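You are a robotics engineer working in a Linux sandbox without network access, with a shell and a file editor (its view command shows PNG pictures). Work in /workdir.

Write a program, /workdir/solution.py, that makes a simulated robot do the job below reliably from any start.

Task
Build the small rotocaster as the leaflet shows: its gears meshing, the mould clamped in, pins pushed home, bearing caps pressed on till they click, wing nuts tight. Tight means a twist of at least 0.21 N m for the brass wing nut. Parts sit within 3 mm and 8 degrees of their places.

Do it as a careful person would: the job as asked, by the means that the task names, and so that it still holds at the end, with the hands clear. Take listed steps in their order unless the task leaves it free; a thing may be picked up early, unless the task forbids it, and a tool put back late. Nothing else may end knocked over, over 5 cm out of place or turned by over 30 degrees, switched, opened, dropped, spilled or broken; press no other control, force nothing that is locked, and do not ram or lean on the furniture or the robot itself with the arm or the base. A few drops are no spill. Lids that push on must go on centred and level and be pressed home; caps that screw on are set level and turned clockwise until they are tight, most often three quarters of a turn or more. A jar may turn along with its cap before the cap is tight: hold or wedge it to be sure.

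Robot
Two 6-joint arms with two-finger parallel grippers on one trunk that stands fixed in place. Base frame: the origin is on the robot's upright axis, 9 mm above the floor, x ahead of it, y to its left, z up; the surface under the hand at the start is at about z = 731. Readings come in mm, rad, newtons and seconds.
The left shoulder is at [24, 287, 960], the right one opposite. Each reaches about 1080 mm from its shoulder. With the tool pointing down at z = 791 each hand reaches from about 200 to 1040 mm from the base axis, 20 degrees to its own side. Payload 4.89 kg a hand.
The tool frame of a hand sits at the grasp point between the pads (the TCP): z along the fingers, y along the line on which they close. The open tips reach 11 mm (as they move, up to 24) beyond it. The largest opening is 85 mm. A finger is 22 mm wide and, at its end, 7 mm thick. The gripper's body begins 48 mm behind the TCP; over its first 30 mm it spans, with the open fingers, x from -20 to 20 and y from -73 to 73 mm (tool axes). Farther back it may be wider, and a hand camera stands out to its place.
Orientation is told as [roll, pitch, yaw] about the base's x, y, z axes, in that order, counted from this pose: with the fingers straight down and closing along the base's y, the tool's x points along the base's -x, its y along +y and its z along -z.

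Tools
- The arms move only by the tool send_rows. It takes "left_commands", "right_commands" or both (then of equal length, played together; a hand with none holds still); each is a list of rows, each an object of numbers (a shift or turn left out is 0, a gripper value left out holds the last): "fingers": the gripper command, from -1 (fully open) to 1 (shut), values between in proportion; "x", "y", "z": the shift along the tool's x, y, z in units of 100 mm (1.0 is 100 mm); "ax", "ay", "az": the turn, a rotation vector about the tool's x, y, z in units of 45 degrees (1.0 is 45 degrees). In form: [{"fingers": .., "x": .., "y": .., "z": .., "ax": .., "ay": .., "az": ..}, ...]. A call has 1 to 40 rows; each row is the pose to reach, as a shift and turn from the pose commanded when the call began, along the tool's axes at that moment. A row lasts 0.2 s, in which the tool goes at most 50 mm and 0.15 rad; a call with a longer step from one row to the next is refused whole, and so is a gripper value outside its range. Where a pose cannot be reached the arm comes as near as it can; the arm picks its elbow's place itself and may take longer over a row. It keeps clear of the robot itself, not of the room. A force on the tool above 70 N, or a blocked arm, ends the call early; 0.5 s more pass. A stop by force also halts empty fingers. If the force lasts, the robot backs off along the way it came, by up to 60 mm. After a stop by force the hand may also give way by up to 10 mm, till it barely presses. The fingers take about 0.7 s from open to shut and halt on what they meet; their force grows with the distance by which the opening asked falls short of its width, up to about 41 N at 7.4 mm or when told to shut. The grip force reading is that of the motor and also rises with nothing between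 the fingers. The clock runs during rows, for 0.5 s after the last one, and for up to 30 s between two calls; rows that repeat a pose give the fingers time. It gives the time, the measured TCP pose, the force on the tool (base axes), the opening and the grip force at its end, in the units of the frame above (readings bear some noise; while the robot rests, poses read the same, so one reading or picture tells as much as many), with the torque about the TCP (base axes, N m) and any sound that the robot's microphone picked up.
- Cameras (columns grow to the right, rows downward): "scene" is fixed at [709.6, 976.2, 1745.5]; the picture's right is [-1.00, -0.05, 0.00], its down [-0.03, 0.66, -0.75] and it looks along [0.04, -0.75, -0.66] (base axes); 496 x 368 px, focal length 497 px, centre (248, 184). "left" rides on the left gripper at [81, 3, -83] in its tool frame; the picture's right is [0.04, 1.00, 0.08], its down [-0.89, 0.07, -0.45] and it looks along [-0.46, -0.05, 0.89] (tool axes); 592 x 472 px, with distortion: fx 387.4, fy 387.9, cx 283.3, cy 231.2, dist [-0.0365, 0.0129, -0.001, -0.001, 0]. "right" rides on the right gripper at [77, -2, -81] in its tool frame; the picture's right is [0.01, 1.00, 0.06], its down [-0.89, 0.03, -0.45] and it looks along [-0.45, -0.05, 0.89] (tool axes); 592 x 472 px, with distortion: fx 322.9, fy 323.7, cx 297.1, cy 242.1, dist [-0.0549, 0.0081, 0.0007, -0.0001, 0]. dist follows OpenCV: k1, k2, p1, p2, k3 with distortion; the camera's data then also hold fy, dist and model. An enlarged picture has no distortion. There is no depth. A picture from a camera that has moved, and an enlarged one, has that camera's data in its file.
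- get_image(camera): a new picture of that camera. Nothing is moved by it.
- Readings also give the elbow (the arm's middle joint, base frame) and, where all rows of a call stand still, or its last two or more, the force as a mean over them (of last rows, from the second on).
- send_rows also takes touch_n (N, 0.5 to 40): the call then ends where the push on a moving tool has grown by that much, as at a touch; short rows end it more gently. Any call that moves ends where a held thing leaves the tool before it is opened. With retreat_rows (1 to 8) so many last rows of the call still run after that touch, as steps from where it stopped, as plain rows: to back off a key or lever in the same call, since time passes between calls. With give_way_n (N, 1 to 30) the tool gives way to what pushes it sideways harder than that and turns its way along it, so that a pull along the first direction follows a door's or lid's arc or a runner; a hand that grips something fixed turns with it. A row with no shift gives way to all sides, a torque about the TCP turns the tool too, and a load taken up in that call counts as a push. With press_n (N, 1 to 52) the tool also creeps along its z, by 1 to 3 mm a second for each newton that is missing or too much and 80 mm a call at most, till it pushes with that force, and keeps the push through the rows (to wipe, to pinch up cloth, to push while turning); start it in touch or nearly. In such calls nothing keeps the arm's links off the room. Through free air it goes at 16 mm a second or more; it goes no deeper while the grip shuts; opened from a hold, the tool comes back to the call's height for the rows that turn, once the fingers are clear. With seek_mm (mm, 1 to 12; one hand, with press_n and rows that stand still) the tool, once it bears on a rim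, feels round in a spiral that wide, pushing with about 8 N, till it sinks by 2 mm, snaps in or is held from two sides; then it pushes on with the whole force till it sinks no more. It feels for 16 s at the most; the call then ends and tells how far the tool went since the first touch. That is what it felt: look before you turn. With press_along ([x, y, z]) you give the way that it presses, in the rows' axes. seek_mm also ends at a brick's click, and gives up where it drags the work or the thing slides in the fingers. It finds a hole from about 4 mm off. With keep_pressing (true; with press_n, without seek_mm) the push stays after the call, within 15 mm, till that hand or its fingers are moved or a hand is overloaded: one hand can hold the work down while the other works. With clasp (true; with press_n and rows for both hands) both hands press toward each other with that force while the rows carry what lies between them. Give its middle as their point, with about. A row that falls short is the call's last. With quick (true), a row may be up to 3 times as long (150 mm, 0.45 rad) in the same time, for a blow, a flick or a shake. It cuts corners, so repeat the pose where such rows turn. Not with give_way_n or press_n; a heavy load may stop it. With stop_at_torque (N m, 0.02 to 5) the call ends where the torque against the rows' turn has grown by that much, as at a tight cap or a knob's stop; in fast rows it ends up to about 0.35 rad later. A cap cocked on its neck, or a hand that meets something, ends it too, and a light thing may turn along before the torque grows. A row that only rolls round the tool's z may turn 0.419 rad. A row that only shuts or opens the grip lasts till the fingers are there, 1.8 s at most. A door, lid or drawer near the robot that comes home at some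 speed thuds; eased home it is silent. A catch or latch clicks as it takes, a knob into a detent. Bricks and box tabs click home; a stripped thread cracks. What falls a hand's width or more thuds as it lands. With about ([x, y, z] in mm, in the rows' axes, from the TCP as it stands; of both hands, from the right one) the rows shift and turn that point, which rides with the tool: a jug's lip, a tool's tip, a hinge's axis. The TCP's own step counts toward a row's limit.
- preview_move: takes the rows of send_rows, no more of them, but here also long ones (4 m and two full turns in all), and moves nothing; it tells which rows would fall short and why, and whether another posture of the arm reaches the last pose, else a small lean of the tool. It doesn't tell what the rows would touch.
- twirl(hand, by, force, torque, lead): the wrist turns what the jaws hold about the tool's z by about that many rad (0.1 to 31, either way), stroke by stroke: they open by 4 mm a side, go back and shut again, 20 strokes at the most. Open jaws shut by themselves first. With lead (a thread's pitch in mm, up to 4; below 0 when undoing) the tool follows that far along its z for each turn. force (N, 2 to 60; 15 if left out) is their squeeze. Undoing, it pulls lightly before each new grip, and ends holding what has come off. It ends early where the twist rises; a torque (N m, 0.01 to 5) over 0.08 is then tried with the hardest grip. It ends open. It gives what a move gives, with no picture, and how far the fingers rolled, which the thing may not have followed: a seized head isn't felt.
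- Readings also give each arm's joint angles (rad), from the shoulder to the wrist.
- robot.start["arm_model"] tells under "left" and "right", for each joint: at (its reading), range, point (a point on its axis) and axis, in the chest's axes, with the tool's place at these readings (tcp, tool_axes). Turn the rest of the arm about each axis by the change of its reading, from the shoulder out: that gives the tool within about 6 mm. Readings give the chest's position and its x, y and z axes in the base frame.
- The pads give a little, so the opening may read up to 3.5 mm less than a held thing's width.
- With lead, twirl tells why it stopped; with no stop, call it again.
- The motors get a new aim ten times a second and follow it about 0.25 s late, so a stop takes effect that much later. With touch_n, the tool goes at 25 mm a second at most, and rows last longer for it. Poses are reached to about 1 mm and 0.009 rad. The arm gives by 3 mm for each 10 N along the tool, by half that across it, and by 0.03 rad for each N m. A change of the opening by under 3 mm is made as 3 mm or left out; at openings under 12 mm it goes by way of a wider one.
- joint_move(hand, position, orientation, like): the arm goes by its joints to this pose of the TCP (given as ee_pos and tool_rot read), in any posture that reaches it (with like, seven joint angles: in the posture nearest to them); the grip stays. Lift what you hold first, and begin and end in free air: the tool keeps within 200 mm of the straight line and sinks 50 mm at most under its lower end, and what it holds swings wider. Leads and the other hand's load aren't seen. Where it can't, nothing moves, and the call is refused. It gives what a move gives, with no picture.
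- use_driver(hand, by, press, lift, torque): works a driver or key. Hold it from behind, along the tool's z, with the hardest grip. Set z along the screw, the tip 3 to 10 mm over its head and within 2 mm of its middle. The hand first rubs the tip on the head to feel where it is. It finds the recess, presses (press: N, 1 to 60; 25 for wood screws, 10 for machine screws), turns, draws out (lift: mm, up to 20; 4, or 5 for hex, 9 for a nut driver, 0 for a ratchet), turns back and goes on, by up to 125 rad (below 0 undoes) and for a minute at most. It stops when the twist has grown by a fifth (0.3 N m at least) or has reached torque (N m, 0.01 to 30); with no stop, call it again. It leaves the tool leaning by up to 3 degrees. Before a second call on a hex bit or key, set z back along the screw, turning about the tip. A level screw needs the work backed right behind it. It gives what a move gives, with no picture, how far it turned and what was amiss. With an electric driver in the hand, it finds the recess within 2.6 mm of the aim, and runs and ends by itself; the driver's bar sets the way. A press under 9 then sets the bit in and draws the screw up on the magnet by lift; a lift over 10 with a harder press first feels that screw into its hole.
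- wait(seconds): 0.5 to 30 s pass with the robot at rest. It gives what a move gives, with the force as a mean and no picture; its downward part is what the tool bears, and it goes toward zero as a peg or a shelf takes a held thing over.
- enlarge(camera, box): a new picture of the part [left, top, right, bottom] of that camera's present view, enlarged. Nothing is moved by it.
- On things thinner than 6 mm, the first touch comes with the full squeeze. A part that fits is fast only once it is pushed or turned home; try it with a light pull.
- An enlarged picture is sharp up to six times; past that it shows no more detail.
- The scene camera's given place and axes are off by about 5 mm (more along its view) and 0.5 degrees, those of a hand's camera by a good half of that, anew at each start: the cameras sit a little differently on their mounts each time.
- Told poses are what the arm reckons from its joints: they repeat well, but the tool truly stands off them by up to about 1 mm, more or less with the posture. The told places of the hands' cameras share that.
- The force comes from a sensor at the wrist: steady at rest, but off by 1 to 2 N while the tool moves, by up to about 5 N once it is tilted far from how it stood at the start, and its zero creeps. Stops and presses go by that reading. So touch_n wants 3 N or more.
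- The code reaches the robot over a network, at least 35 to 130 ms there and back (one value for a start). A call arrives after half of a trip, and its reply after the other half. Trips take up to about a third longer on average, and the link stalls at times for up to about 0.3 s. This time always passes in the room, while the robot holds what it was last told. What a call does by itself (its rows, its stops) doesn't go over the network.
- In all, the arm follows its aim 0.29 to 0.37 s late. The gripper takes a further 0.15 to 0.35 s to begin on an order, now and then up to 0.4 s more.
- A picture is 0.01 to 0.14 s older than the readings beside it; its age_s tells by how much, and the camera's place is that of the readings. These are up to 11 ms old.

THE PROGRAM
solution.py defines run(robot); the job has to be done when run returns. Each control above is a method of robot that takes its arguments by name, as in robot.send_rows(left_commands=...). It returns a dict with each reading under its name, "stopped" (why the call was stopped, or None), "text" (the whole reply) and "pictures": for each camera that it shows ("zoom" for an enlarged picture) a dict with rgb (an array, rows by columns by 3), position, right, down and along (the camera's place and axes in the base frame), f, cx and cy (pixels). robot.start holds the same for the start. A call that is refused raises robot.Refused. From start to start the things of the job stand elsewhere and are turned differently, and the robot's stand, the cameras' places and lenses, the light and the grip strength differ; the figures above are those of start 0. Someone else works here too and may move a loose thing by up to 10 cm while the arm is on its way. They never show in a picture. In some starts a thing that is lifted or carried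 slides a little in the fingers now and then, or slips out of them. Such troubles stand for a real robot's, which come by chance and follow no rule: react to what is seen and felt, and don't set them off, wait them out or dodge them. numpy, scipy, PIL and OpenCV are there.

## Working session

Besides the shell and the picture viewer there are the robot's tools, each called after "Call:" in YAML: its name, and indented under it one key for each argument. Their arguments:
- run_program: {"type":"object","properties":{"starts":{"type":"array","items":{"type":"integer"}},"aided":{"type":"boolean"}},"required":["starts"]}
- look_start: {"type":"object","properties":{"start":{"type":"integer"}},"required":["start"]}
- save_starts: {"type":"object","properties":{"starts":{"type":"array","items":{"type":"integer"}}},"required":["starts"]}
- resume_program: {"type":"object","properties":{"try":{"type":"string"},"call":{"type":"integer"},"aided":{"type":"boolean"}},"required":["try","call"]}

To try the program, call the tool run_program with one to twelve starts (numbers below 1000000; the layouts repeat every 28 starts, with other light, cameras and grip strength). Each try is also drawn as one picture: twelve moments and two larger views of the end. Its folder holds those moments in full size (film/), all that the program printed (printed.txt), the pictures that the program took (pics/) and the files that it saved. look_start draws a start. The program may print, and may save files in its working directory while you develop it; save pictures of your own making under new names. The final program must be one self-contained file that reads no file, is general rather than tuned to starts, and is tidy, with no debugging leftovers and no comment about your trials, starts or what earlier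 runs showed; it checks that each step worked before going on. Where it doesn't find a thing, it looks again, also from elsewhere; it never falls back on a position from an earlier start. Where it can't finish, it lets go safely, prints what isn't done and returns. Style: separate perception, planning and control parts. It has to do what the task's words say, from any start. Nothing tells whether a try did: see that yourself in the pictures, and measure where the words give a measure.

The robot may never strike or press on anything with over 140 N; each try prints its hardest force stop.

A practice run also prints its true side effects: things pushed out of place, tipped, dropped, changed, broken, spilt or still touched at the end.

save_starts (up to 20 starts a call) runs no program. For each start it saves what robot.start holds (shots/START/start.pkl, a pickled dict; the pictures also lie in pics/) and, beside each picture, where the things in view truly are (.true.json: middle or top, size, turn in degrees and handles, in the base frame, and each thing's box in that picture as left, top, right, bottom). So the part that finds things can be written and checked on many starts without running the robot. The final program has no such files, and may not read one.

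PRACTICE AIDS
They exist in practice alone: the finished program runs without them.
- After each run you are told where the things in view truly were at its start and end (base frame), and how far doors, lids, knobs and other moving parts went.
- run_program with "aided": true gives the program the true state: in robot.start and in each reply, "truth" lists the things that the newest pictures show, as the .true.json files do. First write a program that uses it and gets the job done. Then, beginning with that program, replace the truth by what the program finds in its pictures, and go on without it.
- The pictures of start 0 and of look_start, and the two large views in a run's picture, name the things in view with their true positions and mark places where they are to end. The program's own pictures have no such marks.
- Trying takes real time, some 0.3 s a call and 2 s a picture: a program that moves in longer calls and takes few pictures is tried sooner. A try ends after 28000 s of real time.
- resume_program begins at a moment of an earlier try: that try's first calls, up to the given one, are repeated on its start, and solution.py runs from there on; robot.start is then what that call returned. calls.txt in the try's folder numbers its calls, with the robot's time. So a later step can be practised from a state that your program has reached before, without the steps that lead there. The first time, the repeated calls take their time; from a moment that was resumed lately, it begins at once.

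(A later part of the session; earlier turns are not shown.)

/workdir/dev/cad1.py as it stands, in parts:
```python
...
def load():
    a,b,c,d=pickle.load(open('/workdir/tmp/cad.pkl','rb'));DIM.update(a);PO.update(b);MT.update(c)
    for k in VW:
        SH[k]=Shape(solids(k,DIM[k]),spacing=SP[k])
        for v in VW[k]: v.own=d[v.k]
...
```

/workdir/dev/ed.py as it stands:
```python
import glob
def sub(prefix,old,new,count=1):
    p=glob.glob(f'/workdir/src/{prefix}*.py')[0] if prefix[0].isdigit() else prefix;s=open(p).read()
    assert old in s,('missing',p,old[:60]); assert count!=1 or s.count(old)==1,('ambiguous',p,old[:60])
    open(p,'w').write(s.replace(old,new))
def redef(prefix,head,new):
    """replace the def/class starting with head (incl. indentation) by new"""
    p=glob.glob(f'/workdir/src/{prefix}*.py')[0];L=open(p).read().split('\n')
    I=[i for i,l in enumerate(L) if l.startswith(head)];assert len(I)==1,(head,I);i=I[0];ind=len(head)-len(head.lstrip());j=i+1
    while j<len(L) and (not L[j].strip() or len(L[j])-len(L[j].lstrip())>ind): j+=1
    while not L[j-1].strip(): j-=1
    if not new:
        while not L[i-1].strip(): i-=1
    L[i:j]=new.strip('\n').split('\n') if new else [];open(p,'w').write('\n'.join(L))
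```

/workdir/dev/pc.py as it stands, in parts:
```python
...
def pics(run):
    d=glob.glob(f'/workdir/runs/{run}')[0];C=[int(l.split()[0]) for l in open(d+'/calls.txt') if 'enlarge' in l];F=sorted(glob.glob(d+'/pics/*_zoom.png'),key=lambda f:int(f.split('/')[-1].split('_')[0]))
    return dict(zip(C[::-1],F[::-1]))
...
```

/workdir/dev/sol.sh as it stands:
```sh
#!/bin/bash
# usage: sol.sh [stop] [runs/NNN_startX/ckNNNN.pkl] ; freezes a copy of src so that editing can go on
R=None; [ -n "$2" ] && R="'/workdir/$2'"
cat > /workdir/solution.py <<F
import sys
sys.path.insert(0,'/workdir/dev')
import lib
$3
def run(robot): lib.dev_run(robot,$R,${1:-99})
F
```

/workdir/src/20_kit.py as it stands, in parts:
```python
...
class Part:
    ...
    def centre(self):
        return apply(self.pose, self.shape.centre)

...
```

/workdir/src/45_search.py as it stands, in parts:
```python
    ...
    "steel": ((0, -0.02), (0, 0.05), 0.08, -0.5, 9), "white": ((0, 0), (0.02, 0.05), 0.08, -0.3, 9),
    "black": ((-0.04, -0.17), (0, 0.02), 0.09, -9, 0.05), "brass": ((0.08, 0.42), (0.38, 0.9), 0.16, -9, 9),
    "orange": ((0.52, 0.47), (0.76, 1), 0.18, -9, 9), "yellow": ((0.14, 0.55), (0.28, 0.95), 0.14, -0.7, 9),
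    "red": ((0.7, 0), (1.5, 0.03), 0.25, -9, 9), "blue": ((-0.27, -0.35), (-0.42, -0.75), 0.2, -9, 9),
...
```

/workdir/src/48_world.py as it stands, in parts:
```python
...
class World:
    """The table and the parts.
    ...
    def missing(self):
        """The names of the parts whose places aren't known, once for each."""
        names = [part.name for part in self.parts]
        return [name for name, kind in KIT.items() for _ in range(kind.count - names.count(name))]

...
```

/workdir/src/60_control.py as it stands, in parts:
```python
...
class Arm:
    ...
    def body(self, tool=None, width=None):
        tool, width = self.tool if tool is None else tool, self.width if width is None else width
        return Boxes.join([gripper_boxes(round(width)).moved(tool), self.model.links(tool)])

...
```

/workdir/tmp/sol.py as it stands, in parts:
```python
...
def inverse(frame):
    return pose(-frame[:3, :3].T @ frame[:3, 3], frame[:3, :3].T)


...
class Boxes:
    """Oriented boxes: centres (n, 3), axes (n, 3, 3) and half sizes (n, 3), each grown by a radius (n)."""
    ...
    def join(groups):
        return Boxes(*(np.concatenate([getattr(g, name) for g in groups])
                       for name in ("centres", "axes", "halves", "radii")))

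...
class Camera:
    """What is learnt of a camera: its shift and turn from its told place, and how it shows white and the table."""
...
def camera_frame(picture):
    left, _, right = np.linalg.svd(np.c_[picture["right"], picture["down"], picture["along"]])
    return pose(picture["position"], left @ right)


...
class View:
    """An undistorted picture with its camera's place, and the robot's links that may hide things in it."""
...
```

```bash
cd /workdir/dev; cat det1.py; echo ------; cat plan1.py; echo -----; cat rv.py; echo ----; cat lg.sh; cat qs.py
python3 - <<'E'
from ed import *
sub('45','"brass": ((0.08, 0.42), (0.38, 0.9), 0.16, -9, 9)','"brass": ((0.12, 0.47), (0.48, 0.88), 0.2, -9, 9)')
sub('45','"yellow": ((0.14, 0.55), (0.28, 0.95), 0.14, -0.7, 9)','"yellow": ((0.15, 0.57), (0.33, 1), 0.17, -0.7, 9)')
E
```

```text
import lib
from sv import *
for s in (list(map(int,sys.argv[1:])) or STARTS):
    t0=time.time();V,M=survey(s);T=true_parts(s);w=World(list(M.values()),V)
    e=[min([norm(p.centre-t.centre) for p in w.parts if p.name==t.name] or [999]) for t in T]
    print(s,w.missing(),T[np.argmax(e)].name,round(max(e),1),round(w.scale,4),round(time.time()-t0),flush=True)
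    pickle.dump((w,M),open(f'../tmp/world{s}.pkl','wb'))
------
# offline dry run of the job's planning, with a stand-in for the fitter
import lib
from sv import *
class R: pass
lib.MOST_SETBACKS_IN_A_ROW=0
def world_of(s):
    if os.path.exists(f'../tmp/world{s}.pkl'): return pickle.load(open(f'../tmp/world{s}.pkl','rb'))[0]
    S=glob.glob(f'/workdir/runs/008_start{s}/survey.pkl')
    if not S: return None
    w=World.__new__(World);w.parts=true_parts(s)
    O=pickle.load(open('../tmp/col.pkl','rb'))[s];w.parts=[Part(n,w.parts[0].scale,p) for n,_,p in O[1]];w.floor=np.median([-p.boxes.reach(-Z) for p in w.parts])
    for p in w.parts: p.pose=laid_down(p,turn(np.arctan2(p.pose[1,0],p.pose[0,0])*Z),np.r_[p.centre[:2],w.floor]).pose
    M={h:Camera(O[2][h]) for h in HANDS};V=[View(p,M[p['hand']],Boxes.join([gripper_boxes(85).moved(tool_of(p['read'],h)) for h in HANDS])) for p in pickle.load(open(S[0],'rb'))]
    for c in M.values(): learn_colours(c,V)
    w.table=TableMap(WORK_AREA,w.floor,V,w.parts);w.base=[p for p in w.parts if p.name=='base'][0];w.built={};w.lost=[];w.site=None
    w.base.pose=max(w.base.same_poses(w.base.pose),key=lambda f:f[1,0]);return w
def d(t): return f'{t.arm.hand[0]}{t.cost:.1f}/{np.arccos(-t.pick.tool[2,2]*.99999)/DEG:.0f}'+('s' if t.grasp.skews else '')

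def dry(w,arms,tag):
    t0=time.time();w.moved=[];L=[];lib.trace=lambda *a:L.append(f'{a[-1]:.0f}');site=choose_site(w,arms);t1=time.time();N=lib.next_transfer;T=[]
    def spy(w,a,s):
        t=N(w,a,s)
        T.append('FAIL '+s.name if not t else (f'{s.name[:2]}:{d(t)}' if t.cost>3.5 else t.arm.hand[0]) if t.seat else f'[{t.part.name[:4]}'+(' '+d(t) if t.cost>3 else '')+(' over' if t.put.cost==0 else '')+']')
        if not t: pickle.dump(w,open(f'../tmp/fail{tag}.pkl','wb'))
        return t
    lib.next_transfer=spy;rehearse(w,arms,site);lib.next_transfer=N
    print(tag,'/'.join(L),site[:2,3],f'{np.arctan2(site[1,0],site[0,0])/DEG:.0f}',''.join(T),round(t1-t0),'s',flush=True)
if __name__=='__main__':
  for s in sys.argv[1:]:
    if not s.isdigit():
        j=pickle.load(open(sorted(glob.glob(f'../runs/{s}/ck*.pkl'))[1],'rb'))[0];dry(j.world,j.arms,s);continue
    w=world_of(int(s))
    if w: r=R();r.start=pickle.load(open(f'../shots/{s}/start.pkl','rb'));dry(w,Rig(r).arms,s)
-----
import lib
from sv import *
from pc import pics
def ck(run,n): 
    F=sorted(glob.glob(f'/workdir/runs/{run}/ck*.pkl'));j=pickle.load(open([f for f in F if int(f[-8:-4])<=n][-1],'rb'))[0]
    j.world.built={[t for t in SEATS if (t.name,t.position)==(s.name,s.position)][-(s.name=='long cap' and k==8)]:p for k,(s,p) in enumerate(j.world.built.items())};return j
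def views_of(run,calls,job):
    V=[];P=pics(run)
    for n in calls:
        f=P[n];j=json.load(open(f[:-3]+'json'));j['rgb']=cv2.imread(f)[...,::-1].copy()
        arm=max(job.arms,key=lambda a:a.model.side*j['position'][1]) if 'camera' not in j else [a for a in job.arms if a.hand in str(j['camera'])][0];tool=camera_frame(j)@inverse(arm.mount)
        V.append(View(j,arm.camera,arm.body(tool,60)))
    return V
def show(V,parts,k=.5): cv2.imwrite('/workdir/tmp/a.png',np.hstack([cv2.resize(overlay(v,parts),(int(640*k),int(510*k)),interpolation=cv2.INTER_AREA) for v in V]))
----
#!/bin/bash
# lg.sh run [from] [to]: the log without the routine lines
awk -v a=${2:-0} -v b=${3:-99999} '{n=substr($1,2)+0; if(n>=a&&n<=b) print}' /workdir/runs/$1/log.txt | cut -c1-${W:-170}
import sys,glob,re,collections
D=collections.defaultdict(list)
for f in glob.glob(f'/workdir/runs/{sys.argv[1]}*/log.txt'):
    for l in open(f):
        m=re.match(r'\[\d+\] '+sys.argv[2]+r' ([a-z ]+) (-?[\d.]+)',l)
        if m: D[m[1]].append(float(m[2]))
for k,v in D.items(): v.sort();print(k,len(v),v[:6],'med',v[len(v)//2],'max',v[-1])
```

```bash
cd /workdir/dev; export OMP_NUM_THREADS=1 OPENBLAS_NUM_THREADS=1; (python3 det1.py 0 2 3 6 11 12 > ../tmp/d1.txt 2>&1 &  python3 det1.py 14 16 20 22 25 27 > ../tmp/d2.txt 2>&1; wait); cat ../tmp/d1.txt ../tmp/d2.txt; cat sv.py; cat pc.py; ./lg.sh 023_start36 0 60
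```

```text
0 [] short cap 1.3 0.9755 26
2 [] pin 2.0 0.9775 25
3 [] long cap 1.3 0.9624 29
6 [] upright 0.9 1.0352 36
11 [] upright 1.6 0.9692 23
12 [] rest 1.8 1.0357 24
14 [] rest 1.0 1.0448 31
16 [] short cap 1.5 0.93 34
20 [] long cap 2.1 1.0468 28
22 [] short cap 1.3 0.9401 29
25 [] pin 2.9 0.9395 25
27 [] short cap 1.3 0.9887 23
from lib import *
NAME={'caster base':'base','caster upright':'upright','locking pin':'pin','loading rest':'rest','outer frame':'outer frame','inner frame':'inner frame','trial mould':'mould','clamp bar':'clamp bar','caster crank':'crank','long bearing cap':'long cap','short bearing cap':'short cap','brass wing nut':'wing nut'}
STARTS=[0,1,2,4,5,9,11,13,14,16,19,23]
def tool_of(r,h): return pose(r[h+'_ee_pos'],Rotation.from_euler('xyz',r[h+'_tool_rot']).as_matrix()@np.diag([-1.,1,-1]))
def survey(s):
    S=pickle.load(open(glob.glob(f'/workdir/runs/*_start{s}/survey.pkl')[-1],'rb'));M={h:Camera() for h in HANDS}
    V=[View(p,M[p['hand']],Boxes.join([gripper_boxes(85).moved(tool_of(p['read'],h)) for h in HANDS])) for p in S]
    for v,p in zip(V,S): v.hand=p['hand']
    return V,M
def true_parts(s):
    T=truth(s);sc=[t['size'][0]/340 for t in T if t['name']=='caster base'][0];P=[]
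    for t in T:
        if t['name'] not in NAME: continue
        p=Part(NAME[t['name']],sc,np.eye(4));R=turn(Z*t['yaw']*DEG);p.pose=pose(t['centre']-R@p.shape.centre,R);P.append(p)
    return P
def draw(v,parts,others=None,floor=None,r=10,up=1):
    im=cv2.resize(v.rgb[...,::-1],None,fx=up,fy=up,interpolation=cv2.INTER_CUBIC)
    for p in parts:
        P,_=visible_edges(v,p,others or parts,floor)
        for u in (v.project(apply(p.pose,P))+.5)*up-.5: cv2.circle(im,tuple((u*16).astype(int).tolist()),r,(255,0,255),-1,cv2.LINE_AA,4)
    return im
STARTS=[0,2,3,6,11,12,14,16,20,22,25,27]
def survey(s):
    S=pickle.load(open(sorted(glob.glob(f'/workdir/runs/*_start{s}/views.pkl'))[-1],'rb'));M={h:Camera() for h in HANDS};V=[]
    for d in S:
        v=View.__new__(View);v.__dict__.update(d);v.camera=M[v.hand];v.screens=Boxes(**v.screens);V.append(v)
    return V,M
# pc.py run scale cols call... : the pictures of these calls, into tmp/a.png
import sys,cv2,glob,numpy as np
def pics(run):
    d=glob.glob(f'/workdir/runs/{run}')[0];C=[int(l.split()[0]) for l in open(d+'/calls.txt') if 'enlarge' in l];F=sorted(glob.glob(d+'/pics/*_zoom.png'),key=lambda f:int(f.split('/')[-1].split('_')[0]))
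    return dict(zip(C[::-1],F[::-1]))
if __name__=='__main__':
    P=pics(sys.argv[1]);k=float(sys.argv[2]);cols=int(sys.argv[3]);T=[cv2.resize(cv2.imread(P[min(P,key=lambda c:abs(c-int(n)))]),(int(640*k),int(510*k)),interpolation=cv2.INTER_AREA) for n in sys.argv[4:]]
    T+=[T[0]*0]*(-len(T)%cols);cv2.imwrite('/workdir/tmp/a.png',np.vstack([np.hstack(T[i:i+cols]) for i in range(0,len(T),cols)]))
[0] == built -1 t 0 real 0
[33] site [720. -50.] 90.0 0.51 19.13
[33] site [760. -75.] 110.0 2.69 27.72
[33] site [ 780. -100.] 70.0 2.68 2005.36
[33] site [ 720. -100.] 85.0 0.31 30.57
[33] == built 0 t 38 real 231 short cap
[35] confirm clamp bar 0.75
[38] grip clamp bar right -0.01 1.74 1.5 10.0
[45] confirm clamp bar 0.84
[45] == built 0 t 92 real 260 short cap
[47] confirm pin 0.73
[50] grip pin left 0.09 0.84 0.83 0.26
[57] confirm pin 0.78
[57] == built 0 t 114 real 275 short cap
[59] confirm pin 0.82
```

```bash
cd /workdir/dev; export OMP_NUM_THREADS=1 OPENBLAS_NUM_THREADS=1; cat > det2.py <<'E'
# det2.py run...: redo the survey's detection from a run's pictures
from rv import *
for run in sys.argv[1:]:
    job=pickle.load(open(sorted(glob.glob(f'../runs/{run}/ck*.pkl'))[1],'rb'))[0];old=job.world
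    calls=sorted(pics(run))[:22];V=[]
    for a in job.arms: a.camera=Camera()
    for k,n in enumerate(calls):
        f=pics(run)[n];j=json.load(open(f[:-3]+'json'));j['rgb']=cv2.imread(f)[...,::-1].copy();V.append((j,job.arms[k%2]))
    W=[]
    for k in range(0,22,2):
        B=Boxes.join([a.body(camera_frame(j)@inverse(a.mount),85) for j,a in V[k:k+2]])
        W+=[View(j,a.camera,B) for j,a in V[k:k+2]]
    F=lib.find_standing
    def spy(blank,*a,**k):
        r=F(blank,*a,**k);print(' ',blank.name,[(round(q,2),p.centre[:2].round().tolist()) for q,p in r][:4]);return r
    if os.environ.get('V'): lib.find_standing=spy
    w=World([a.camera for a in job.arms],W);lib.find_standing=F
    print(run,'missing',w.missing(),'was',old.missing(),flush=True)
    pickle.dump((w,W),open(f'../tmp/det_{run}.pkl','wb'))
E
V=1 python3 det2.py 023_start36
```

```text
  base [(np.float64(0.34), [878.0, -64.0]), (np.float64(0.26), [889.0, -108.0]), (np.float64(0.23), [945.0, -11.0])]
  base [(np.float64(0.87), [882.0, -81.0])]
  rest [(np.float64(0.71), [799.0, -391.0]), (np.float64(0.53), [866.0, -432.0]), (np.float64(0.23), [873.0, -406.0]), (np.float64(0.23), [861.0, -451.0])]
  upright [(np.float64(0.83), [1080.0, -392.0]), (np.float64(0.75), [885.0, -307.0])]
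  inner frame [(np.float64(0.63), [680.0, -351.0])]
  outer frame [(np.float64(0.79), [826.0, 227.0])]
  mould [(np.float64(0.76), [652.0, -542.0])]
  clamp bar [(np.float64(0.87), [652.0, -192.0])]
  crank [(np.float64(0.69), [994.0, 396.0])]
  long cap [(np.float64(0.93), [706.0, 61.0]), (np.float64(0.88), [648.0, -29.0])]
  short cap [(np.float64(0.78), [700.0, -139.0]), (np.float64(0.2), [1257.0, 444.0]), (np.float64(0.19), [1261.0, 439.0]), (np.float64(0.16), [1235.0, 443.0])]
  pin [(np.float64(0.71), [734.0, -8.0]), (np.float64(0.71), [660.0, 84.0])]
  wing nut [(np.float64(0.79), [807.0, 465.0]), (np.float64(0.64), [915.0, 383.0])]
  short cap [(np.float64(0.21), [1253.0, 444.0]), (np.float64(0.19), [1261.0, 438.0]), (np.float64(0.17), [912.0, -456.0]), (np.float64(0.16), [1244.0, 443.0])]
023_start36 missing ['short cap'] was ['short cap']
```

```bash
cd /workdir/dev; ls ../runs/023_start36 | grep -v '^[cdv]k\?[0-9]'; grep -i "short" ../runs/023_start36/*.txt | head; python3 - <<'E'
from rv import *
w,W=pickle.load(open('../tmp/det_023_start36.pkl','rb'))
T=[cv2.resize(W[k].rgb[...,::-1],(640,510),interpolation=cv2.INTER_AREA) for k in (5,11,13,15)]
cv2.imwrite('../tmp/a.png',np.vstack([np.hstack(T[:2]),np.hstack(T[2:])]))
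E
```

```text
calls.txt
film
film.png
log.txt
pics
printed.txt
solution.py
../runs/023_start36/log.txt:[33] == built 0 t 38 real 231 short cap
../runs/023_start36/log.txt:[45] == built 0 t 92 real 260 short cap
../runs/023_start36/log.txt:[57] == built 0 t 114 real 275 short cap
../runs/023_start36/log.txt:[69] == built 0 t 138 real 292 short cap
../runs/023_start36/log.txt:[81] == built 0 t 160 real 307 short cap
../runs/023_start36/log.txt:[93] == built 0 t 188 real 326 short cap
../runs/023_start36/log.txt:[95] confirm short cap 0.38
../runs/023_start36/log.txt:[98] grip short cap right -0.11 2.87 1.8 20.0
../runs/023_start36/log.txt:[105] confirm short cap 0.45
../runs/023_start36/log.txt:[105] == built 0 t 216 real 345 short cap
```

View /workdir/tmp/a.png

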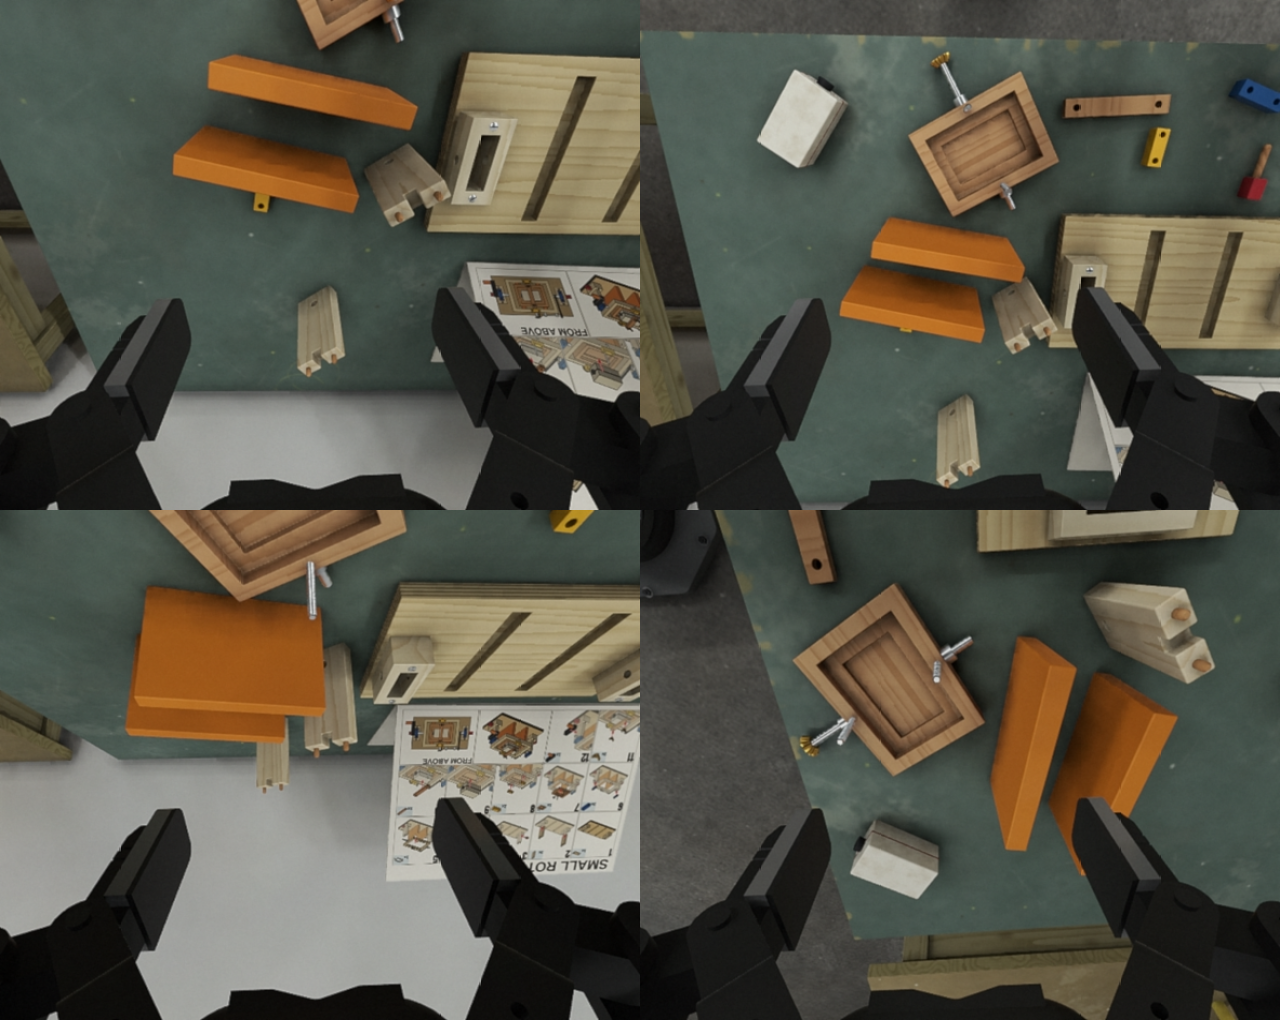

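```bash
cd /workdir/dev; export OMP_NUM_THREADS=1 OPENBLAS_NUM_THREADS=1; (python3 plan1.py 0 2 3 6 11 12 > ../tmp/d1.txt 2>&1 &  python3 plan1.py 14 16 20 22 25 27 > ../tmp/d2.txt 2>&1; wait); cat ../tmp/d1.txt ../tmp/d2.txt
```

```text
0 42/36/37 [ 760. -150.] 95 [pin l3.0/30][long][shor][shor][wing][base][rest][rest r9.0/30s][pin r4.5/10]rrlrrrlrrrrlrrrll 26 s
2 39/53/38 [800.  75.] 95 [pin][long r3.2/20][shor][wing][base][upri][rest r8.2/30s][long]rrl[pin l3.8/0]rrrllrrlrrllrl 42 s
3 21/22/1006/31 [760.   0.] 85 [clam][pin][pin][long][long][shor][base][wing]rrlrrrllrrllrrrll 32 s
6 26/33/33 [700.  25.] 100 [clam][pin][long][long][shor][wing][wing][base][rest r5.2/30s]rrl[pin]rrrlllrlrrrlrl 34 s
11 27/33/26 [700. 100.] 90 [upri][clam][pin][pin][long][long][shor][base][rest r5.2/30s]rrlrrrlrlrlrrrlll 35 s
12 18/1005/25/21 [700. -50.] 85 [clam][pin][pin][long][long][shor][wing][base]rrl[pin]rrrllrrrlrrrll 35 s
14 30/34/1006/51 [740. -50.] 95 [upri][clam][pin][pin][long][long][wing][base][rest r4.7/20s]rrl[pin]rrrlllrlrrrlll 39 s
16 18/22/33 [ 780. -100.] 90 [upri][clam][pin][long][long][base]rrlrrrllrrrrrr[wing]rll 24 s
20 28/26/27 [ 780. -125.] 95 [upri][clam][pin][long][wing][wing][base]rrlrrr[moul]lllo:l5.1/40rrlrrrll 50 s
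22 31/25/1005/1006/27 [ 780. -100.] 85 [upri][long][wing][base][clam][shor][pin r6.0/30]rrlrrrllrrrlrr[wing]r[wing]rl 45 s
25 35/36/48 [ 800. -200.] 100 [shor][wing][base][upri][clam][wing r11.2/10s]rrlrrrrrrrrrrrrrl 27 s
27 21/23/20 [740.  75.] 110 [pin][long][shor][shor][wing][base][clam l3.5/20]rrl[pin]rrrllrllrrllll 38 s
```

```bash
cd /workdir; dev/sol.sh; cat solution.py; free -m
```

```text
import sys
sys.path.insert(0,'/workdir/dev')
import lib

def run(robot): lib.dev_run(robot,None,99)
               total        used        free      shared  buff/cache   available
Mem:            3984         349        3380          13         485        3634
Swap:              0           0           0
```

Call:
run_program:
  starts: [45,46,49,52,54,64]

```text
start 45: the program ran to its end; ended at 1692 s after 854 calls; force stops 0; side effects: none; picture: runs/024_start45/film.png
truly, at the start (base frame, mm): caster base middle [934.0, 93.0, 761.0], turned 94.0 degrees; caster upright middle [787.0, 0.0, 798.0], turned -143.0 degrees; locking pin middle [679.0, 208.0, 742.0], turned -95.0 degrees; loading rest middle [890.0, -281.0, 789.0], turned -14.0 degrees; caster upright middle [877.0, -117.0, 798.0], turned -75.0 degrees; locking pin middle [674.0, 86.0, 742.0], turned -87.0 degrees; loading rest middle [981.0, -325.0, 789.0], turned 9.0 degrees; outer frame middle [821.0, 403.0, 750.0], turned -6.0 degrees; inner frame middle [770.0, -227.0, 770.0], turned 14.0 degrees; trial mould middle [783.0, -406.0, 756.0], turned -99.0 degrees; clamp bar middle [704.0, -27.0, 739.0], turned 164.0 degrees; caster crank middle [887.0, 558.0, 744.0], turned 97.0 degrees; long bearing cap middle [733.0, 114.0, 741.0], turned 20.0 degrees; long bearing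 cap middle [956.0, -180.0, 741.0], turned 6.0 degrees; short bearing cap middle [788.0, 129.0, 741.0], turned -125.0 degrees; short bearing cap middle [788.0, 639.0, 741.0], turned 171.0 degrees
truly, at the end (base frame, mm): caster base middle [783.0, -78.0, 761.0], turned 95.0 degrees; caster upright middle [794.0, -228.0, 819.0], turned -85.0 degrees; locking pin middle [797.0, -244.0, 774.0], turned -4.0 degrees; loading rest middle [778.0, -26.0, 798.0], turned -85.0 degrees; caster upright middle [770.0, 72.0, 819.0], turned -85.0 degrees; locking pin middle [770.0, 88.0, 774.0], turned -169.0 degrees; loading rest middle [786.0, -130.0, 798.0], turned 95.0 degrees; outer frame middle [769.0, -70.0, 873.0], turned 95.0 degrees; inner frame middle [769.0, -81.0, 892.0], turned 95.0 degrees; trial mould middle [782.0, -76.0, 885.0], turned 94.0 degrees; clamp bar middle [783.0, -80.0, 915.0], turned -86.0 degrees; caster crank middle [797.0, 114.0, 864.0], turned -175.0 degrees; long bearing cap middle [770.0, 72.0, 882.0], turned -85.0 degrees; long bearing cap middle [795.0, -229.0, 882.0], turned -85.0 degrees; short bearing cap middle [856.0, -73.0, 888.0], turned -85.0 degrees; short bearing cap middle [707.0, -86.0, 888.0], turned 95.0 degrees
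The rotocaster is built.
calls 854 t 1692 real 1654 setbacks 2

start 46: the program ran to its end; ended at 6355 s after 2366 calls; force stops 3, the hardest at 73 N; side effects: rc base on the floor; rc upright0 on the floor; rc pin0 on the floor; rc upright1 on the floor; rc nut0 on the floor; picture: runs/024_start46/film.png
truly, at the start (base frame, mm): caster base middle [905.0, -63.0, 767.0], turned -88.0 degrees; caster upright middle [670.0, -584.0, 801.0], turned 161.0 degrees; locking pin middle [638.0, 37.0, 750.0], turned -100.0 degrees; loading rest middle [982.0, -329.0, 793.0], turned 12.0 degrees; caster upright middle [743.0, -145.0, 801.0], turned 134.0 degrees; locking pin middle [745.0, -212.0, 750.0], turned -91.0 degrees; loading rest middle [851.0, -513.0, 793.0], turned -7.0 degrees; outer frame middle [815.0, 220.0, 758.0], turned 12.0 degrees; inner frame middle [721.0, -367.0, 776.0], turned 137.0 degrees; trial mould middle [785.0, -665.0, 764.0], turned 5.0 degrees; clamp bar middle [663.0, -170.0, 748.0], turned 6.0 degrees; caster crank middle [826.0, 406.0, 752.0], turned 5.0 degrees; long bearing cap middle [676.0, -49.0, 749.0], turned 0.0 degrees; long bearing cap middle [726.0, -42.0, 749.0], turned -153.0 degrees; short bearing cap middle [644.0, -65.0, 749.0], turned 91.0 degrees; short bearing cap middle [687.0, 62.0, 749.0], turned -79.0 degrees
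truly, at the end (base frame, mm): caster base middle [460.0, 126.0, 70.0], turned 179.0 degrees; caster upright middle [885.0, -705.0, 10.0], turned -26.0 degrees; locking pin middle [-30.0, 346.0, 10.0], turned -126.0 degrees; loading rest middle [735.0, -500.0, 793.0], turned 90.0 degrees; caster upright middle [313.0, 130.0, 59.0], turned -1.0 degrees; locking pin middle [910.0, -400.0, 750.0], turned 0.0 degrees; loading rest middle [851.0, -513.0, 793.0], turned -7.0 degrees; outer frame middle [937.0, 343.0, 758.0], turned -94.0 degrees; inner frame middle [721.0, -367.0, 776.0], turned 137.0 degrees; trial mould middle [785.0, -665.0, 764.0], turned 5.0 degrees; clamp bar middle [836.0, -299.0, 748.0], turned 30.0 degrees; caster crank middle [826.0, 426.0, 752.0], turned 34.0 degrees; long bearing cap middle [685.0, 350.0, 749.0], turned 0.0 degrees; long bearing cap middle [1009.0, 225.0, 749.0], turned 180.0 degrees; short bearing cap middle [644.0, -65.0, 749.0], turned 91.0 degrees; short bearing cap middle [738.0, 375.0, 749.0], turned -85.0 degrees
Stopped: the upright wasn't found.
Not done: fit the upright, fit the upright, fit the pin, fit the pin, fit the rest, fit the rest, fit the outer frame, fit the long cap, fit the long cap, fit the inner frame, fit the short cap, fit the short cap, fit the mould, fit the clamp bar, fit the wing nut, fit the wing nut, tighten a wing nut, tighten a wing nut, fit the crank, check the machine.
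calls 2366 t 6355 real 5178 setbacks 15

start 49: the program ran to its end; ended at 1758 s after 990 calls; force stops 0; side effects: none; picture: runs/024_start49/film.png
truly, at the start (base frame, mm): caster base middle [891.0, -147.0, 774.0], turned -97.0 degrees; caster upright middle [744.0, -200.0, 809.0], turned -73.0 degrees; locking pin middle [687.0, 20.0, 757.0], turned -81.0 degrees; loading rest middle [786.0, -427.0, 800.0], turned -4.0 degrees; caster upright middle [691.0, -280.0, 809.0], turned 154.0 degrees; locking pin middle [638.0, -4.0, 757.0], turned -94.0 degrees; loading rest middle [888.0, -411.0, 800.0], turned -2.0 degrees; outer frame middle [806.0, 226.0, 764.0], turned -13.0 degrees; inner frame middle [637.0, -426.0, 782.0], turned -104.0 degrees; trial mould middle [1009.0, -503.0, 770.0], turned -77.0 degrees; clamp bar middle [631.0, -177.0, 754.0], turned 11.0 degrees; caster crank middle [910.0, 339.0, 758.0], turned 49.0 degrees; long bearing cap middle [738.0, -24.0, 756.0], turned 135.0 degrees; long bearing cap middle [625.0, 86.0, 756.0], turned -21.0 degrees; short bearing cap middle [698.0, 101.0, 756.0], turned -32.0 degrees; short bearing cap middle [733.0, -121.0, 756.0], turned 55.0 degrees
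truly, at the end (base frame, mm): caster base middle [801.0, -77.0, 774.0], turned -100.0 degrees; caster upright middle [825.0, 61.0, 828.0], turned 80.0 degrees; locking pin middle [773.0, -229.0, 786.0], turned 177.0 degrees; loading rest middle [809.0, -29.0, 809.0], turned 80.0 degrees; caster upright middle [776.0, -215.0, 828.0], turned -100.0 degrees; locking pin middle [828.0, 75.0, 786.0], turned 177.0 degrees; loading rest middle [792.0, -125.0, 809.0], turned 80.0 degrees; outer frame middle [790.0, -68.0, 878.0], turned 80.0 degrees; inner frame middle [787.0, -77.0, 896.0], turned 80.0 degrees; trial mould middle [800.0, -77.0, 889.0], turned 80.0 degrees; clamp bar middle [801.0, -81.0, 917.0], turned 80.0 degrees; caster crank middle [859.0, 91.0, 870.0], turned 170.0 degrees; long bearing cap middle [775.0, -216.0, 887.0], turned -101.0 degrees; long bearing cap middle [825.0, 61.0, 887.0], turned -100.0 degrees; short bearing cap middle [868.0, -91.0, 893.0], turned -101.0 degrees; short bearing cap middle [731.0, -67.0, 893.0], turned 80.0 degrees
The rotocaster is built.
calls 990 t 1758 real 1861 setbacks 7

start 52: the program ran to its end; ended at 2208 s after 1135 calls; force stops 0; side effects: none; picture: runs/024_start52/film.png
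truly, at the start (base frame, mm): caster base middle [883.0, 171.0, 758.0], turned -88.0 degrees; caster upright middle [1002.0, -69.0, 796.0], turned 47.0 degrees; locking pin middle [641.0, 313.0, 739.0], turned -87.0 degrees; loading rest middle [843.0, -164.0, 787.0], turned -24.0 degrees; caster upright middle [793.0, -315.0, 796.0], turned -84.0 degrees; locking pin middle [688.0, 247.0, 739.0], turned -90.0 degrees; loading rest middle [927.0, -177.0, 787.0], turned -13.0 degrees; outer frame middle [825.0, 484.0, 748.0], turned 2.0 degrees; inner frame middle [709.0, -120.0, 767.0], turned 138.0 degrees; trial mould middle [674.0, -323.0, 754.0], turned 95.0 degrees; clamp bar middle [657.0, 51.0, 736.0], turned 17.0 degrees; caster crank middle [953.0, 650.0, 741.0], turned 40.0 degrees; long bearing cap middle [733.0, 283.0, 738.0], turned -179.0 degrees; long bearing cap middle [860.0, -48.0, 738.0], turned 91.0 degrees; short bearing cap middle [681.0, 650.0, 738.0], turned -130.0 degrees; short bearing cap middle [727.0, 215.0, 738.0], turned 94.0 degrees
truly, at the end (base frame, mm): caster base middle [747.0, 89.0, 758.0], turned -84.0 degrees; caster upright middle [762.0, -63.0, 817.0], turned 96.0 degrees; locking pin middle [764.0, -76.0, 771.0], turned -167.0 degrees; loading rest middle [742.0, 141.0, 796.0], turned -84.0 degrees; caster upright middle [731.0, 239.0, 816.0], turned -84.0 degrees; locking pin middle [729.0, 255.0, 771.0], turned -1.0 degrees; loading rest middle [752.0, 37.0, 796.0], turned -84.0 degrees; outer frame middle [734.0, 95.0, 871.0], turned 96.0 degrees; inner frame middle [733.0, 84.0, 890.0], turned 96.0 degrees; trial mould middle [746.0, 89.0, 883.0], turned 95.0 degrees; clamp bar middle [747.0, 84.0, 913.0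], turned -85.0 degrees; caster crank middle [759.0, 280.0, 862.0], turned -174.0 degrees; long bearing cap middle [762.0, -64.0, 880.0], turned 95.0 degrees; long bearing cap middle [731.0, 238.0, 880.0], turned 96.0 degrees; short bearing cap middle [822.0, 93.0, 886.0], turned -84.0 degrees; short bearing cap middle [672.0, 78.0, 886.0], turned 96.0 degrees
Stopped: the wing nut isn't where it was.
Not done: fit the inner frame, fit the mould, fit the clamp bar, fit the wing nut, fit the wing nut, tighten a wing nut, tighten a wing nut, fit the crank, check the machine.
calls 1135 t 2208 real 2223 setbacks 12

start 54: the program ran to its end; ended at 1912 s after 1016 calls; force stops 0; side effects: none; picture: runs/024_start54/film.png
truly, at the start (base frame, mm): caster base middle [871.0, -93.0, 765.0], turned -88.0 degrees; caster upright middle [754.0, -563.0, 803.0], turned 125.0 degrees; locking pin middle [630.0, 71.0, 747.0], turned -85.0 degrees; loading rest middle [801.0, -391.0, 794.0], turned 12.0 degrees; caster upright middle [1050.0, -510.0, 803.0], turned -117.0 degrees; locking pin middle [710.0, -9.0, 747.0], turned -36.0 degrees; loading rest middle [883.0, -512.0, 794.0], turned 3.0 degrees; outer frame middle [803.0, 229.0, 755.0], turned -5.0 degrees; inner frame middle [688.0, -378.0, 775.0], turned 7.0 degrees; trial mould middle [656.0, -587.0, 761.0], turned -155.0 degrees; clamp bar middle [671.0, -206.0, 743.0], turned -37.0 degrees; caster crank middle [763.0, 369.0, 749.0], turned 0.0 degrees; long bearing cap middle [914.0, -363.0, 746.0], turned -124.0 degrees; long bearing cap middle [626.0, -60.0, 746.0], turned 12.0 degrees; short bearing cap middle [709.0, -75.0, 746.0], turned 137.0 degrees; short bearing cap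 middle [694.0, 102.0, 746.0], turned 92.0 degrees
truly, at the end (base frame, mm): caster base middle [786.0, -103.0, 765.0], turned -72.0 degrees; caster upright middle [740.0, 42.0, 824.0], turned 107.0 degrees; locking pin middle [735.0, 57.0, 779.0], turned -170.0 degrees; loading rest middle [770.0, -53.0, 804.0], turned 108.0 degrees; caster upright middle [832.0, -249.0, 824.0], turned -72.0 degrees; locking pin middle [837.0, -264.0, 779.0], turned -170.0 degrees; loading rest middle [801.0, -154.0, 804.0], turned 108.0 degrees; outer frame middle [771.0, -99.0, 879.0], turned 107.0 degrees; inner frame middle [773.0, -110.0, 899.0], turned 107.0 degrees; trial mould middle [784.0, -101.0, 891.0], turned 107.0 degrees; clamp bar middle [787.0, -105.0, 922.0], turned 107.0 degrees; caster crank middle [758.0, 90.0, 870.0], turned -162.0 degrees; long bearing cap middle [740.0, 42.0, 889.0], turned -73.0 degrees; long bearing cap middle [832.0, -249.0, 889.0], turned -73.0 degrees; short bearing cap middle [858.0, -82.0, 895.0], turned 107.0 degrees; short bearing cap middle [714.0, -127.0, 895.0], turned -73.0 degrees
The rotocaster is built.
calls 1016 t 1912 real 1922 setbacks 11

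start 64: the program ran to its end; ended at 1936 s after 1080 calls; force stops 0; side effects: none; picture: runs/024_start64/film.png
truly, at the start (base frame, mm): caster base middle [882.0, -81.0, 774.0], turned -93.0 degrees; caster upright middle [885.0, -306.0, 810.0], turned 30.0 degrees; locking pin middle [660.0, 85.0, 756.0], turned -64.0 degrees; loading rest middle [798.0, -391.0, 801.0], turned -13.0 degrees; caster upright middle [1081.0, -391.0, 810.0], turned -145.0 degrees; locking pin middle [734.0, -8.0, 756.0], turned -8.0 degrees; loading rest middle [866.0, -432.0, 801.0], turned -16.0 degrees; outer frame middle [825.0, 227.0, 764.0], turned -4.0 degrees; inner frame middle [680.0, -350.0, 782.0], turned 116.0 degrees; trial mould middle [651.0, -542.0, 770.0], turned 142.0 degrees; clamp bar middle [651.0, -191.0, 753.0], turned 0.0 degrees; caster crank middle [992.0, 395.0, 758.0], turned 15.0 degrees; long bearing cap middle [705.0, 61.0, 755.0], turned 10.0 degrees; long bearing cap middle [647.0, -28.0, 755.0], turned 158.0 degrees; short bearing cap middle [699.0, -139.0, 755.0], turned -8.0 degrees; brass wing nut middle [807.0, 464.0, 754.0], turned -106.0 degrees
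truly, at the end (base frame, mm): caster base middle [735.0, -73.0, 774.0], turned -95.0 degrees; caster upright middle [749.0, 71.0, 829.0], turned 84.0 degrees; locking pin middle [720.0, -232.0, 786.0], turned -178.0 degrees; loading rest middle [730.0, -123.0, 810.0], turned -95.0 degrees; caster upright middle [722.0, -217.0, 830.0], turned -95.0 degrees; locking pin middle [749.0, 86.0, 786.0], turned -12.0 degrees; loading rest middle [740.0, -23.0, 810.0], turned -95.0 degrees; outer frame middle [725.0, -63.0, 881.0], turned 84.0 degrees; inner frame middle [722.0, -73.0, 900.0], turned 84.0 degrees; trial mould middle [735.0, -71.0, 893.0], turned 84.0 degrees; clamp bar middle [735.0, -76.0, 922.0], turned -96.0 degrees; caster crank middle [783.0, 106.0, 873.0], turned 175.0 degrees; long bearing cap middle [722.0, -218.0, 891.0], turned -96.0 degrees; long bearing cap middle [749.0, 71.0, 891.0], turned 84.0 degrees; short bearing cap middle [807.0, -81.0, 896.0], turned 85.0 degrees; short bearing cap middle [664.0, -67.0, 896.0], turned -96.0 degrees
The rotocaster is built.
calls 1080 t 1936 real 2026 setbacks 3
```

```bash
cd /workdir; for s in 45 49 52 54 64 46; do echo "--- $s"; grep -E "SETBACK|dropped|CRASH" runs/024_start$s/log.txt | cut -c1-150; done
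```

```text
--- 45
[131] SETBACK the long cap isn't where it was
[577] SETBACK the fingers didn't close properly on the wing nut
--- 49
[461] SETBACK the mould has shifted
[463] SETBACK the mould has shifted
[465] SETBACK the mould has shifted
[467] SETBACK the mould has shifted
[910] SETBACK the crank isn't home
[931] SETBACK the crank wasn't seen in its seat
[962] SETBACK the crank isn't home
--- 52
[225] SETBACK the pin wasn't seen in its seat
[907] SETBACK the machine can't be held from behind
[933] SETBACK the machine can't be held from behind
[979] SETBACK the crank isn't home
[997] SETBACK the crank isn't home
[1015] SETBACK the crank isn't home
[1033] SETBACK the crank isn't home
[1051] SETBACK the crank isn't home
[1070] SETBACK the crank wasn't seen in its seat
[1085] SETBACK the clamp bar isn't where it was
[1106] SETBACK the clamp bar is caught on something
[1134] SETBACK the wing nut isn't where it was
--- 54
[101] SETBACK the fingers didn't close properly on the base
[107] SETBACK the fingers didn't close properly on the base
[109] SETBACK the base has shifted
[277] SETBACK the rest isn't home
[294] SETBACK the rest isn't home
[369] SETBACK the rest isn't home
[386] SETBACK the rest isn't home
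[403] SETBACK the rest isn't home
[419] SETBACK the rest isn't home
[918] SETBACK the crank has slipped out of the fingers
[918] dropped crank [747.55 162.7  119.65]
[939] SETBACK the crank has slipped out of the fingers
[939] dropped crank [767.83 314.37  61.77]
--- 64
[140] SETBACK the upright and its seat weren't seen well
[527] SETBACK the mould has slid too far in the fingers
[996] SETBACK the wing nut isn't home
--- 46
[221] SETBACK the pin wasn't seen in its seat
[271] SETBACK the pin isn't home
[316] SETBACK the fingers didn't close properly on the pin
[346] SETBACK the pin and its seat weren't seen well
[492] SETBACK the left arm was stopped on its way: stopped in row 11 (left hand): the force on the tool passed its limit at 73 N (the readings are fro
[589] SETBACK the left arm was stopped on its way: stopped in row 7 (left hand): the force on the tool passed its limit at 70 N (the readings are from
[807] SETBACK the upright wasn't found
[1039] SETBACK the upright wasn't found
[1049] SETBACK the right arm was stopped on its way: stopped in row 15 (right hand): the force on the tool passed its limit at 72 N (the readings are 
[1282] SETBACK the upright wasn't found
[1484] SETBACK the upright wasn't found
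[1707] SETBACK the upright wasn't found
[1935] SETBACK the upright wasn't found
[2143] SETBACK the upright wasn't found
[2365] SETBACK the upright wasn't found
```

```bash
cd /workdir; W=150 dev/lg.sh 024_start46 195 500 | grep -v "review\|^\[[0-9]*\] drawn"; cat dev/vs.py
```

```text
[195] pushed [  2.  -12.   -1.8] False
[209] pushed [  9.9 -50.4  -1. ] False
[221] measure 83 p39 b90 u84
[221] SETBACK the pin wasn't seen in its seat
[221] == built 2 t 412 real 477 pin
[228] machine 0 0.79 1660 [ 0.02 -3.4  -0.01  0.   -0.   -0.  ]
[228] spot pin 0.72 1.71 [755.07 119.01 776.48]
[234] stray pin 0.76 2.3 [755.38 119.06  34.65] [-0.14  0.71 -0.69] True
[241] grip pin left -0.19 2.19 0.5 48.7
[247] pushed [  3.25 -12.68  -1.74] False
[260] pushed [  8.  -50.8  -4. ] False
[271] measure 51 p54 b78 u79
[271] seated pin [15.71  0.91 -0.27] [4.16 2.32 2.67]
[271] SETBACK the pin isn't home
[271] == built 2 t 501 real 562 outer frame
[278] machine 0 0.69 1183 [-1.54 -0.41 -0.01 -0.   -0.   -0.01]
[278] spot outer frame 0.72 1.79 [735.25 186.72 757.47]
[284] stray outer frame 0.72 1.77 [735.29 186.71  15.9 ] [0. 0. 1.] True
[286] confirm outer frame 0.84
[289] grip outer frame left 0.1 1.59 0.83 20.01
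[291]   thud
[296] confirm outer frame 0.83
[296] == built 2 t 565 real 618
[298] confirm clamp bar 0.9
[301] grip clamp bar right 0.32 0.81 1.5 6.67
[308] confirm clamp bar 0.95
[308] == built 2 t 589 real 634
[316] SETBACK the fingers didn't close properly on the pin
[316] == built 2 t 613 real 646 pin
[323] machine 41 0.47 1538 [-4.16  0.63  0.   -0.   -0.    0.  ]
[323] spot pin 0.77 2.26 [780.48 323.68 750.79]
[329] stray pin 0.72 2.45 [780.6  323.54   8.82] [ 0. -1.  0.] True
[331] confirm pin 0.83
[334] grip pin left -0.19 1.59 1.17 10.0
[339] measure 37 p78 b38 u35
[339] line up [-2.97 15.79 -1.01] [ 0.4   0.29 -0.33]
[344] measure 31 p62 b27 u47
[346] machine 3 0.87 425 [-3.9  22.35 -0.01 -0.   -0.   -0.  ]
[346] SETBACK the pin and its seat weren't seen well
[346] == built 2 t 674 real 699 short cap
[357] machine 119 0.24 1494 [23.76 75.34 -0.   -0.   -0.   -0.2 ]
[357] spot pin 0.57 2.84 [709.47 199.67 777.39]
[363] stray pin 0.48 2.9 [709.76 199.35  35.81] [-0.09  0.05  0.99] True
[369] machine 119 0.29 860 [-0.2  24.89  0.    0.    0.   -0.2 ]
[369] spot short cap 0.87 1.47 [737.27 375.61 749.23]
[375] stray short cap 0.92 1.56 [737.38 375.54   7.69] [ 0.   -0.01  1.  ] True
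[381] machine 119 0.16 1914 [-50.99  75.02  -0.     0.     0.     0.01]
[381] spot upright 0.44 1.97 [837.45  42.86 768.69]
[387] stray upright 0.29 1.79 [848.44  39.7   23.23] [ 0.98  0.19 -0.1 ] False
[393] machine 119 0.2 1314 [75.35  0.2   0.    0.    0.   -0.2 ]
[393] spot upright 0.43 1.93 [849.58  62.34 770.05]
[399] stray upright 0.34 1.88 [849.88  61.05  29.52] [-0.99  0.14  0.01] True
[406] machine 119 0.19 936 [-74.83  49.61  -0.     0.    -0.     0.  ]
[406] spot upright 0.2 1.36 [ 594.43 -387.17  799.29]
[413] machine 119 0.26 852 [-1.63 25.08 -0.    0.   -0.   -0.01]
[413] spot upright 0.49 1.73 [783.5  173.13 753.83]
[419] stray upright 0.36 1.74 [783.9  173.59  11.48] [1.   0.02 0.01] True
[426] machine 119 0.11 698 [ 24.82 -76.41   0.     0.    -0.    -0.2 ]
[426] spot upright 0.35 1.89 [1108.43 -201.63  786.16]
[432] stray upright 0.29 1.94 [1107.82 -202.59   45.5 ] [-0.28  0.96  0.01] True
[439] machine 102 0.35 629 [22.69 23.11  0.    0.    0.   -0.22]
[439] spot upright 0.46 2.08 [880.79 161.4  753.49]
[445] stray upright 0.45 1.85 [880.82 161.48  10.53] [-1.  0.  0.] True
[445] == built 0 t 936 real 932 upright outer frame crank long cap pin pin wing nut
[452] machine 0 0.06 125 [ 2.48  0.57  0.   -0.    0.   -0.01]
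[452] spot pin 0.79 2.64 [ 910.14 -399.23  750.71]
[458] stray pin 0.78 2.59 [ 909.96 -399.57    9.02] [0. 0. 1.] True
[465] machine 119 0.25 884 [28.31 24.9  -0.   -0.   -0.   -0.19]
[465] spot pin 0.37 2.68 [600.27 168.46 777.21]
[471] stray pin 0.48 2.91 [600.4  168.22  35.78] [-0.13  0.25  0.96] True
[477] machine 119 0.25 820 [-0.78 75.08 -0.   -0.    0.   -0.  ]
[477] spot wing nut 0.34 1.48 [810.31 399.38 753.82]
[483] stray wing nut 0.31 1.8 [810.52 398.59   9.58] [-0.44 -0.87 -0.24] True
[489] machine 0 0.22 28 [-0.58 -2.86  0.    0.   -0.   -0.02]
[489] spot long cap 0.9 1.46 [1009.25  225.92  749.14]
[492] stopped in row 11 (left hand): the force on the tool passed its limit at 73 N (the reading 
[492] SETBACK the left arm was stopped on its way: stopped in row 11 (left hand): the force on the tool passed its limit at 73 N (the readings are fro
[492] == built 0 t 1046 real 1016 upright outer frame crank long cap wing nut
[498] machine 102 0.35 659 [ 3.39 75.7  -0.   -0.   -0.    0.02]
[498] spot wing nut 0.48 1.82 [810.65 399.18 753.91]
# vs.py run scale name... : stacks pictures of a run into tmp/a.png
import sys,cv2,glob,numpy as np
d=glob.glob(f'/workdir/runs/{sys.argv[1]}*')[0];k=float(sys.argv[2])
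I=[cv2.imread(f'{d}/v{int(n):04d}.jpg') for n in sys.argv[3:]]
T=[im[:,c:c+640] for im in I for c in range(0,im.shape[1],640)];cols=2 if len(T)<=4 else 4 if len(T)>6 or I[0].shape[1]>640 else 3
T+=[T[0]*0]*(-len(T)%cols)
cv2.imwrite('/workdir/tmp/a.png',cv2.resize(np.vstack([np.hstack(T[i:i+cols]) for i in range(0,len(T),cols)]),None,fx=k,fy=k,interpolation=cv2.INTER_AREA))
```

```bash
cd /workdir; W=150 dev/lg.sh 024_start46 110 196 | grep -v "review\|^\[[0-9]*\] drawn"; sed -n 188,221p runs/024_start46/calls.txt | cut -c1-200
```

```text
[115] confirm rest 0.93
[115] == built 0 t 228 real 315
[117] confirm clamp bar 0.97
[120] grip clamp bar right -0.08 1.66 1.17 0.26
[127] confirm clamp bar 0.95
[127] == built 0 t 254 real 331
[129] confirm upright 0.88
[132] grip upright right -0.05 0.19 0.0 0.26
[137] measure 92 u88 b90
[137] line up [ 1.2  -1.17 15.73] [-0.49 -0.25  0.15]
[142] measure 93 u85 b93
[142] line up [-0.47  0.38  0.47] [-0.15 -0.04 -0.23]
[147] measure 92 u86 b92
[147] line up [ 0.01 -0.02 -0.07] [-0.12 -0.12 -0.32]
[148] in [-0.17  0.29  0.2 ]
[153] measure 92 u81 b91
[153] seated upright [0.33 0.18 0.06] [ 0.11 -0.04 -0.51]
[153] == built 1 t 298 real 367
[155] confirm upright 0.83
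[158] grip upright right -0.05 0.16 0.0 0.26
[163] measure 91 u87 b92 u89
[163] line up [ 0.01  0.66 14.19] [-0.1   0.25 -0.21]
[167] measure 93 u82 b94 u83
[167] line up [ 0.05  0.13 -0.04] [ 0.21 -0.35  0.43]
[168] in [-0.16 -0.22  0.51]
[172] measure 87 u83 b89
[172] seated upright [ 0.13 -0.16  0.04] [0.22 0.1  0.65]
[172] == built 2 t 331 real 394
[174] confirm pin 0.76
[177] grip pin left -0.19 1.47 1.17 10.0
[182] measure 80 p83 b88 u78
[182] line up [-0.61 15.55 -0.67] [ 0.24  0.01 -0.47]
[188] measure 87 p87 b88 u84
[188] line up [ 0.15  0.01 -0.19] [0.34 0.01 0.09]
[191] in [-2.05 11.43 -0.21]
[195] pushed [  2.  -12.   -1.8] False
188 359.8 s enlarge
189 365.3 s send_rows
190 367.5 s send_rows
191 372.0 s send_rows
192 373.3 s send_rows
193 374.5 s send_rows
194 375.6 s send_rows
195 376.8 s send_rows
196 377.9 s send_rows
197 379.2 s send_rows
198 380.6 s send_rows
199 382.1 s send_rows
200 383.4 s send_rows
201 384.7 s send_rows
202 386.1 s send_rows
203 387.4 s send_rows
204 388.7 s send_rows
205 390.0 s send_rows
206 391.3 s send_rows
207 392.5 s send_rows
208 393.8 s send_rows
209 394.9 s send_rows
210 396.5 s send_rows
211 397.8 s send_rows
212 399.1 s send_rows
213 400.2 s send_rows
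214 401.4 s send_rows
215 402.5 s send_rows
216 404.0 s send_rows
217 405.6 s send_rows
218 406.9 s send_rows
219 412.2 s send_rows
220 412.4 s enlarge
221 412.5 s enlarge
```

```bash
cd /workdir; python3 dev/vs.py 024_start46 0.75 188 221 271 339
```

```text
(no output)
```

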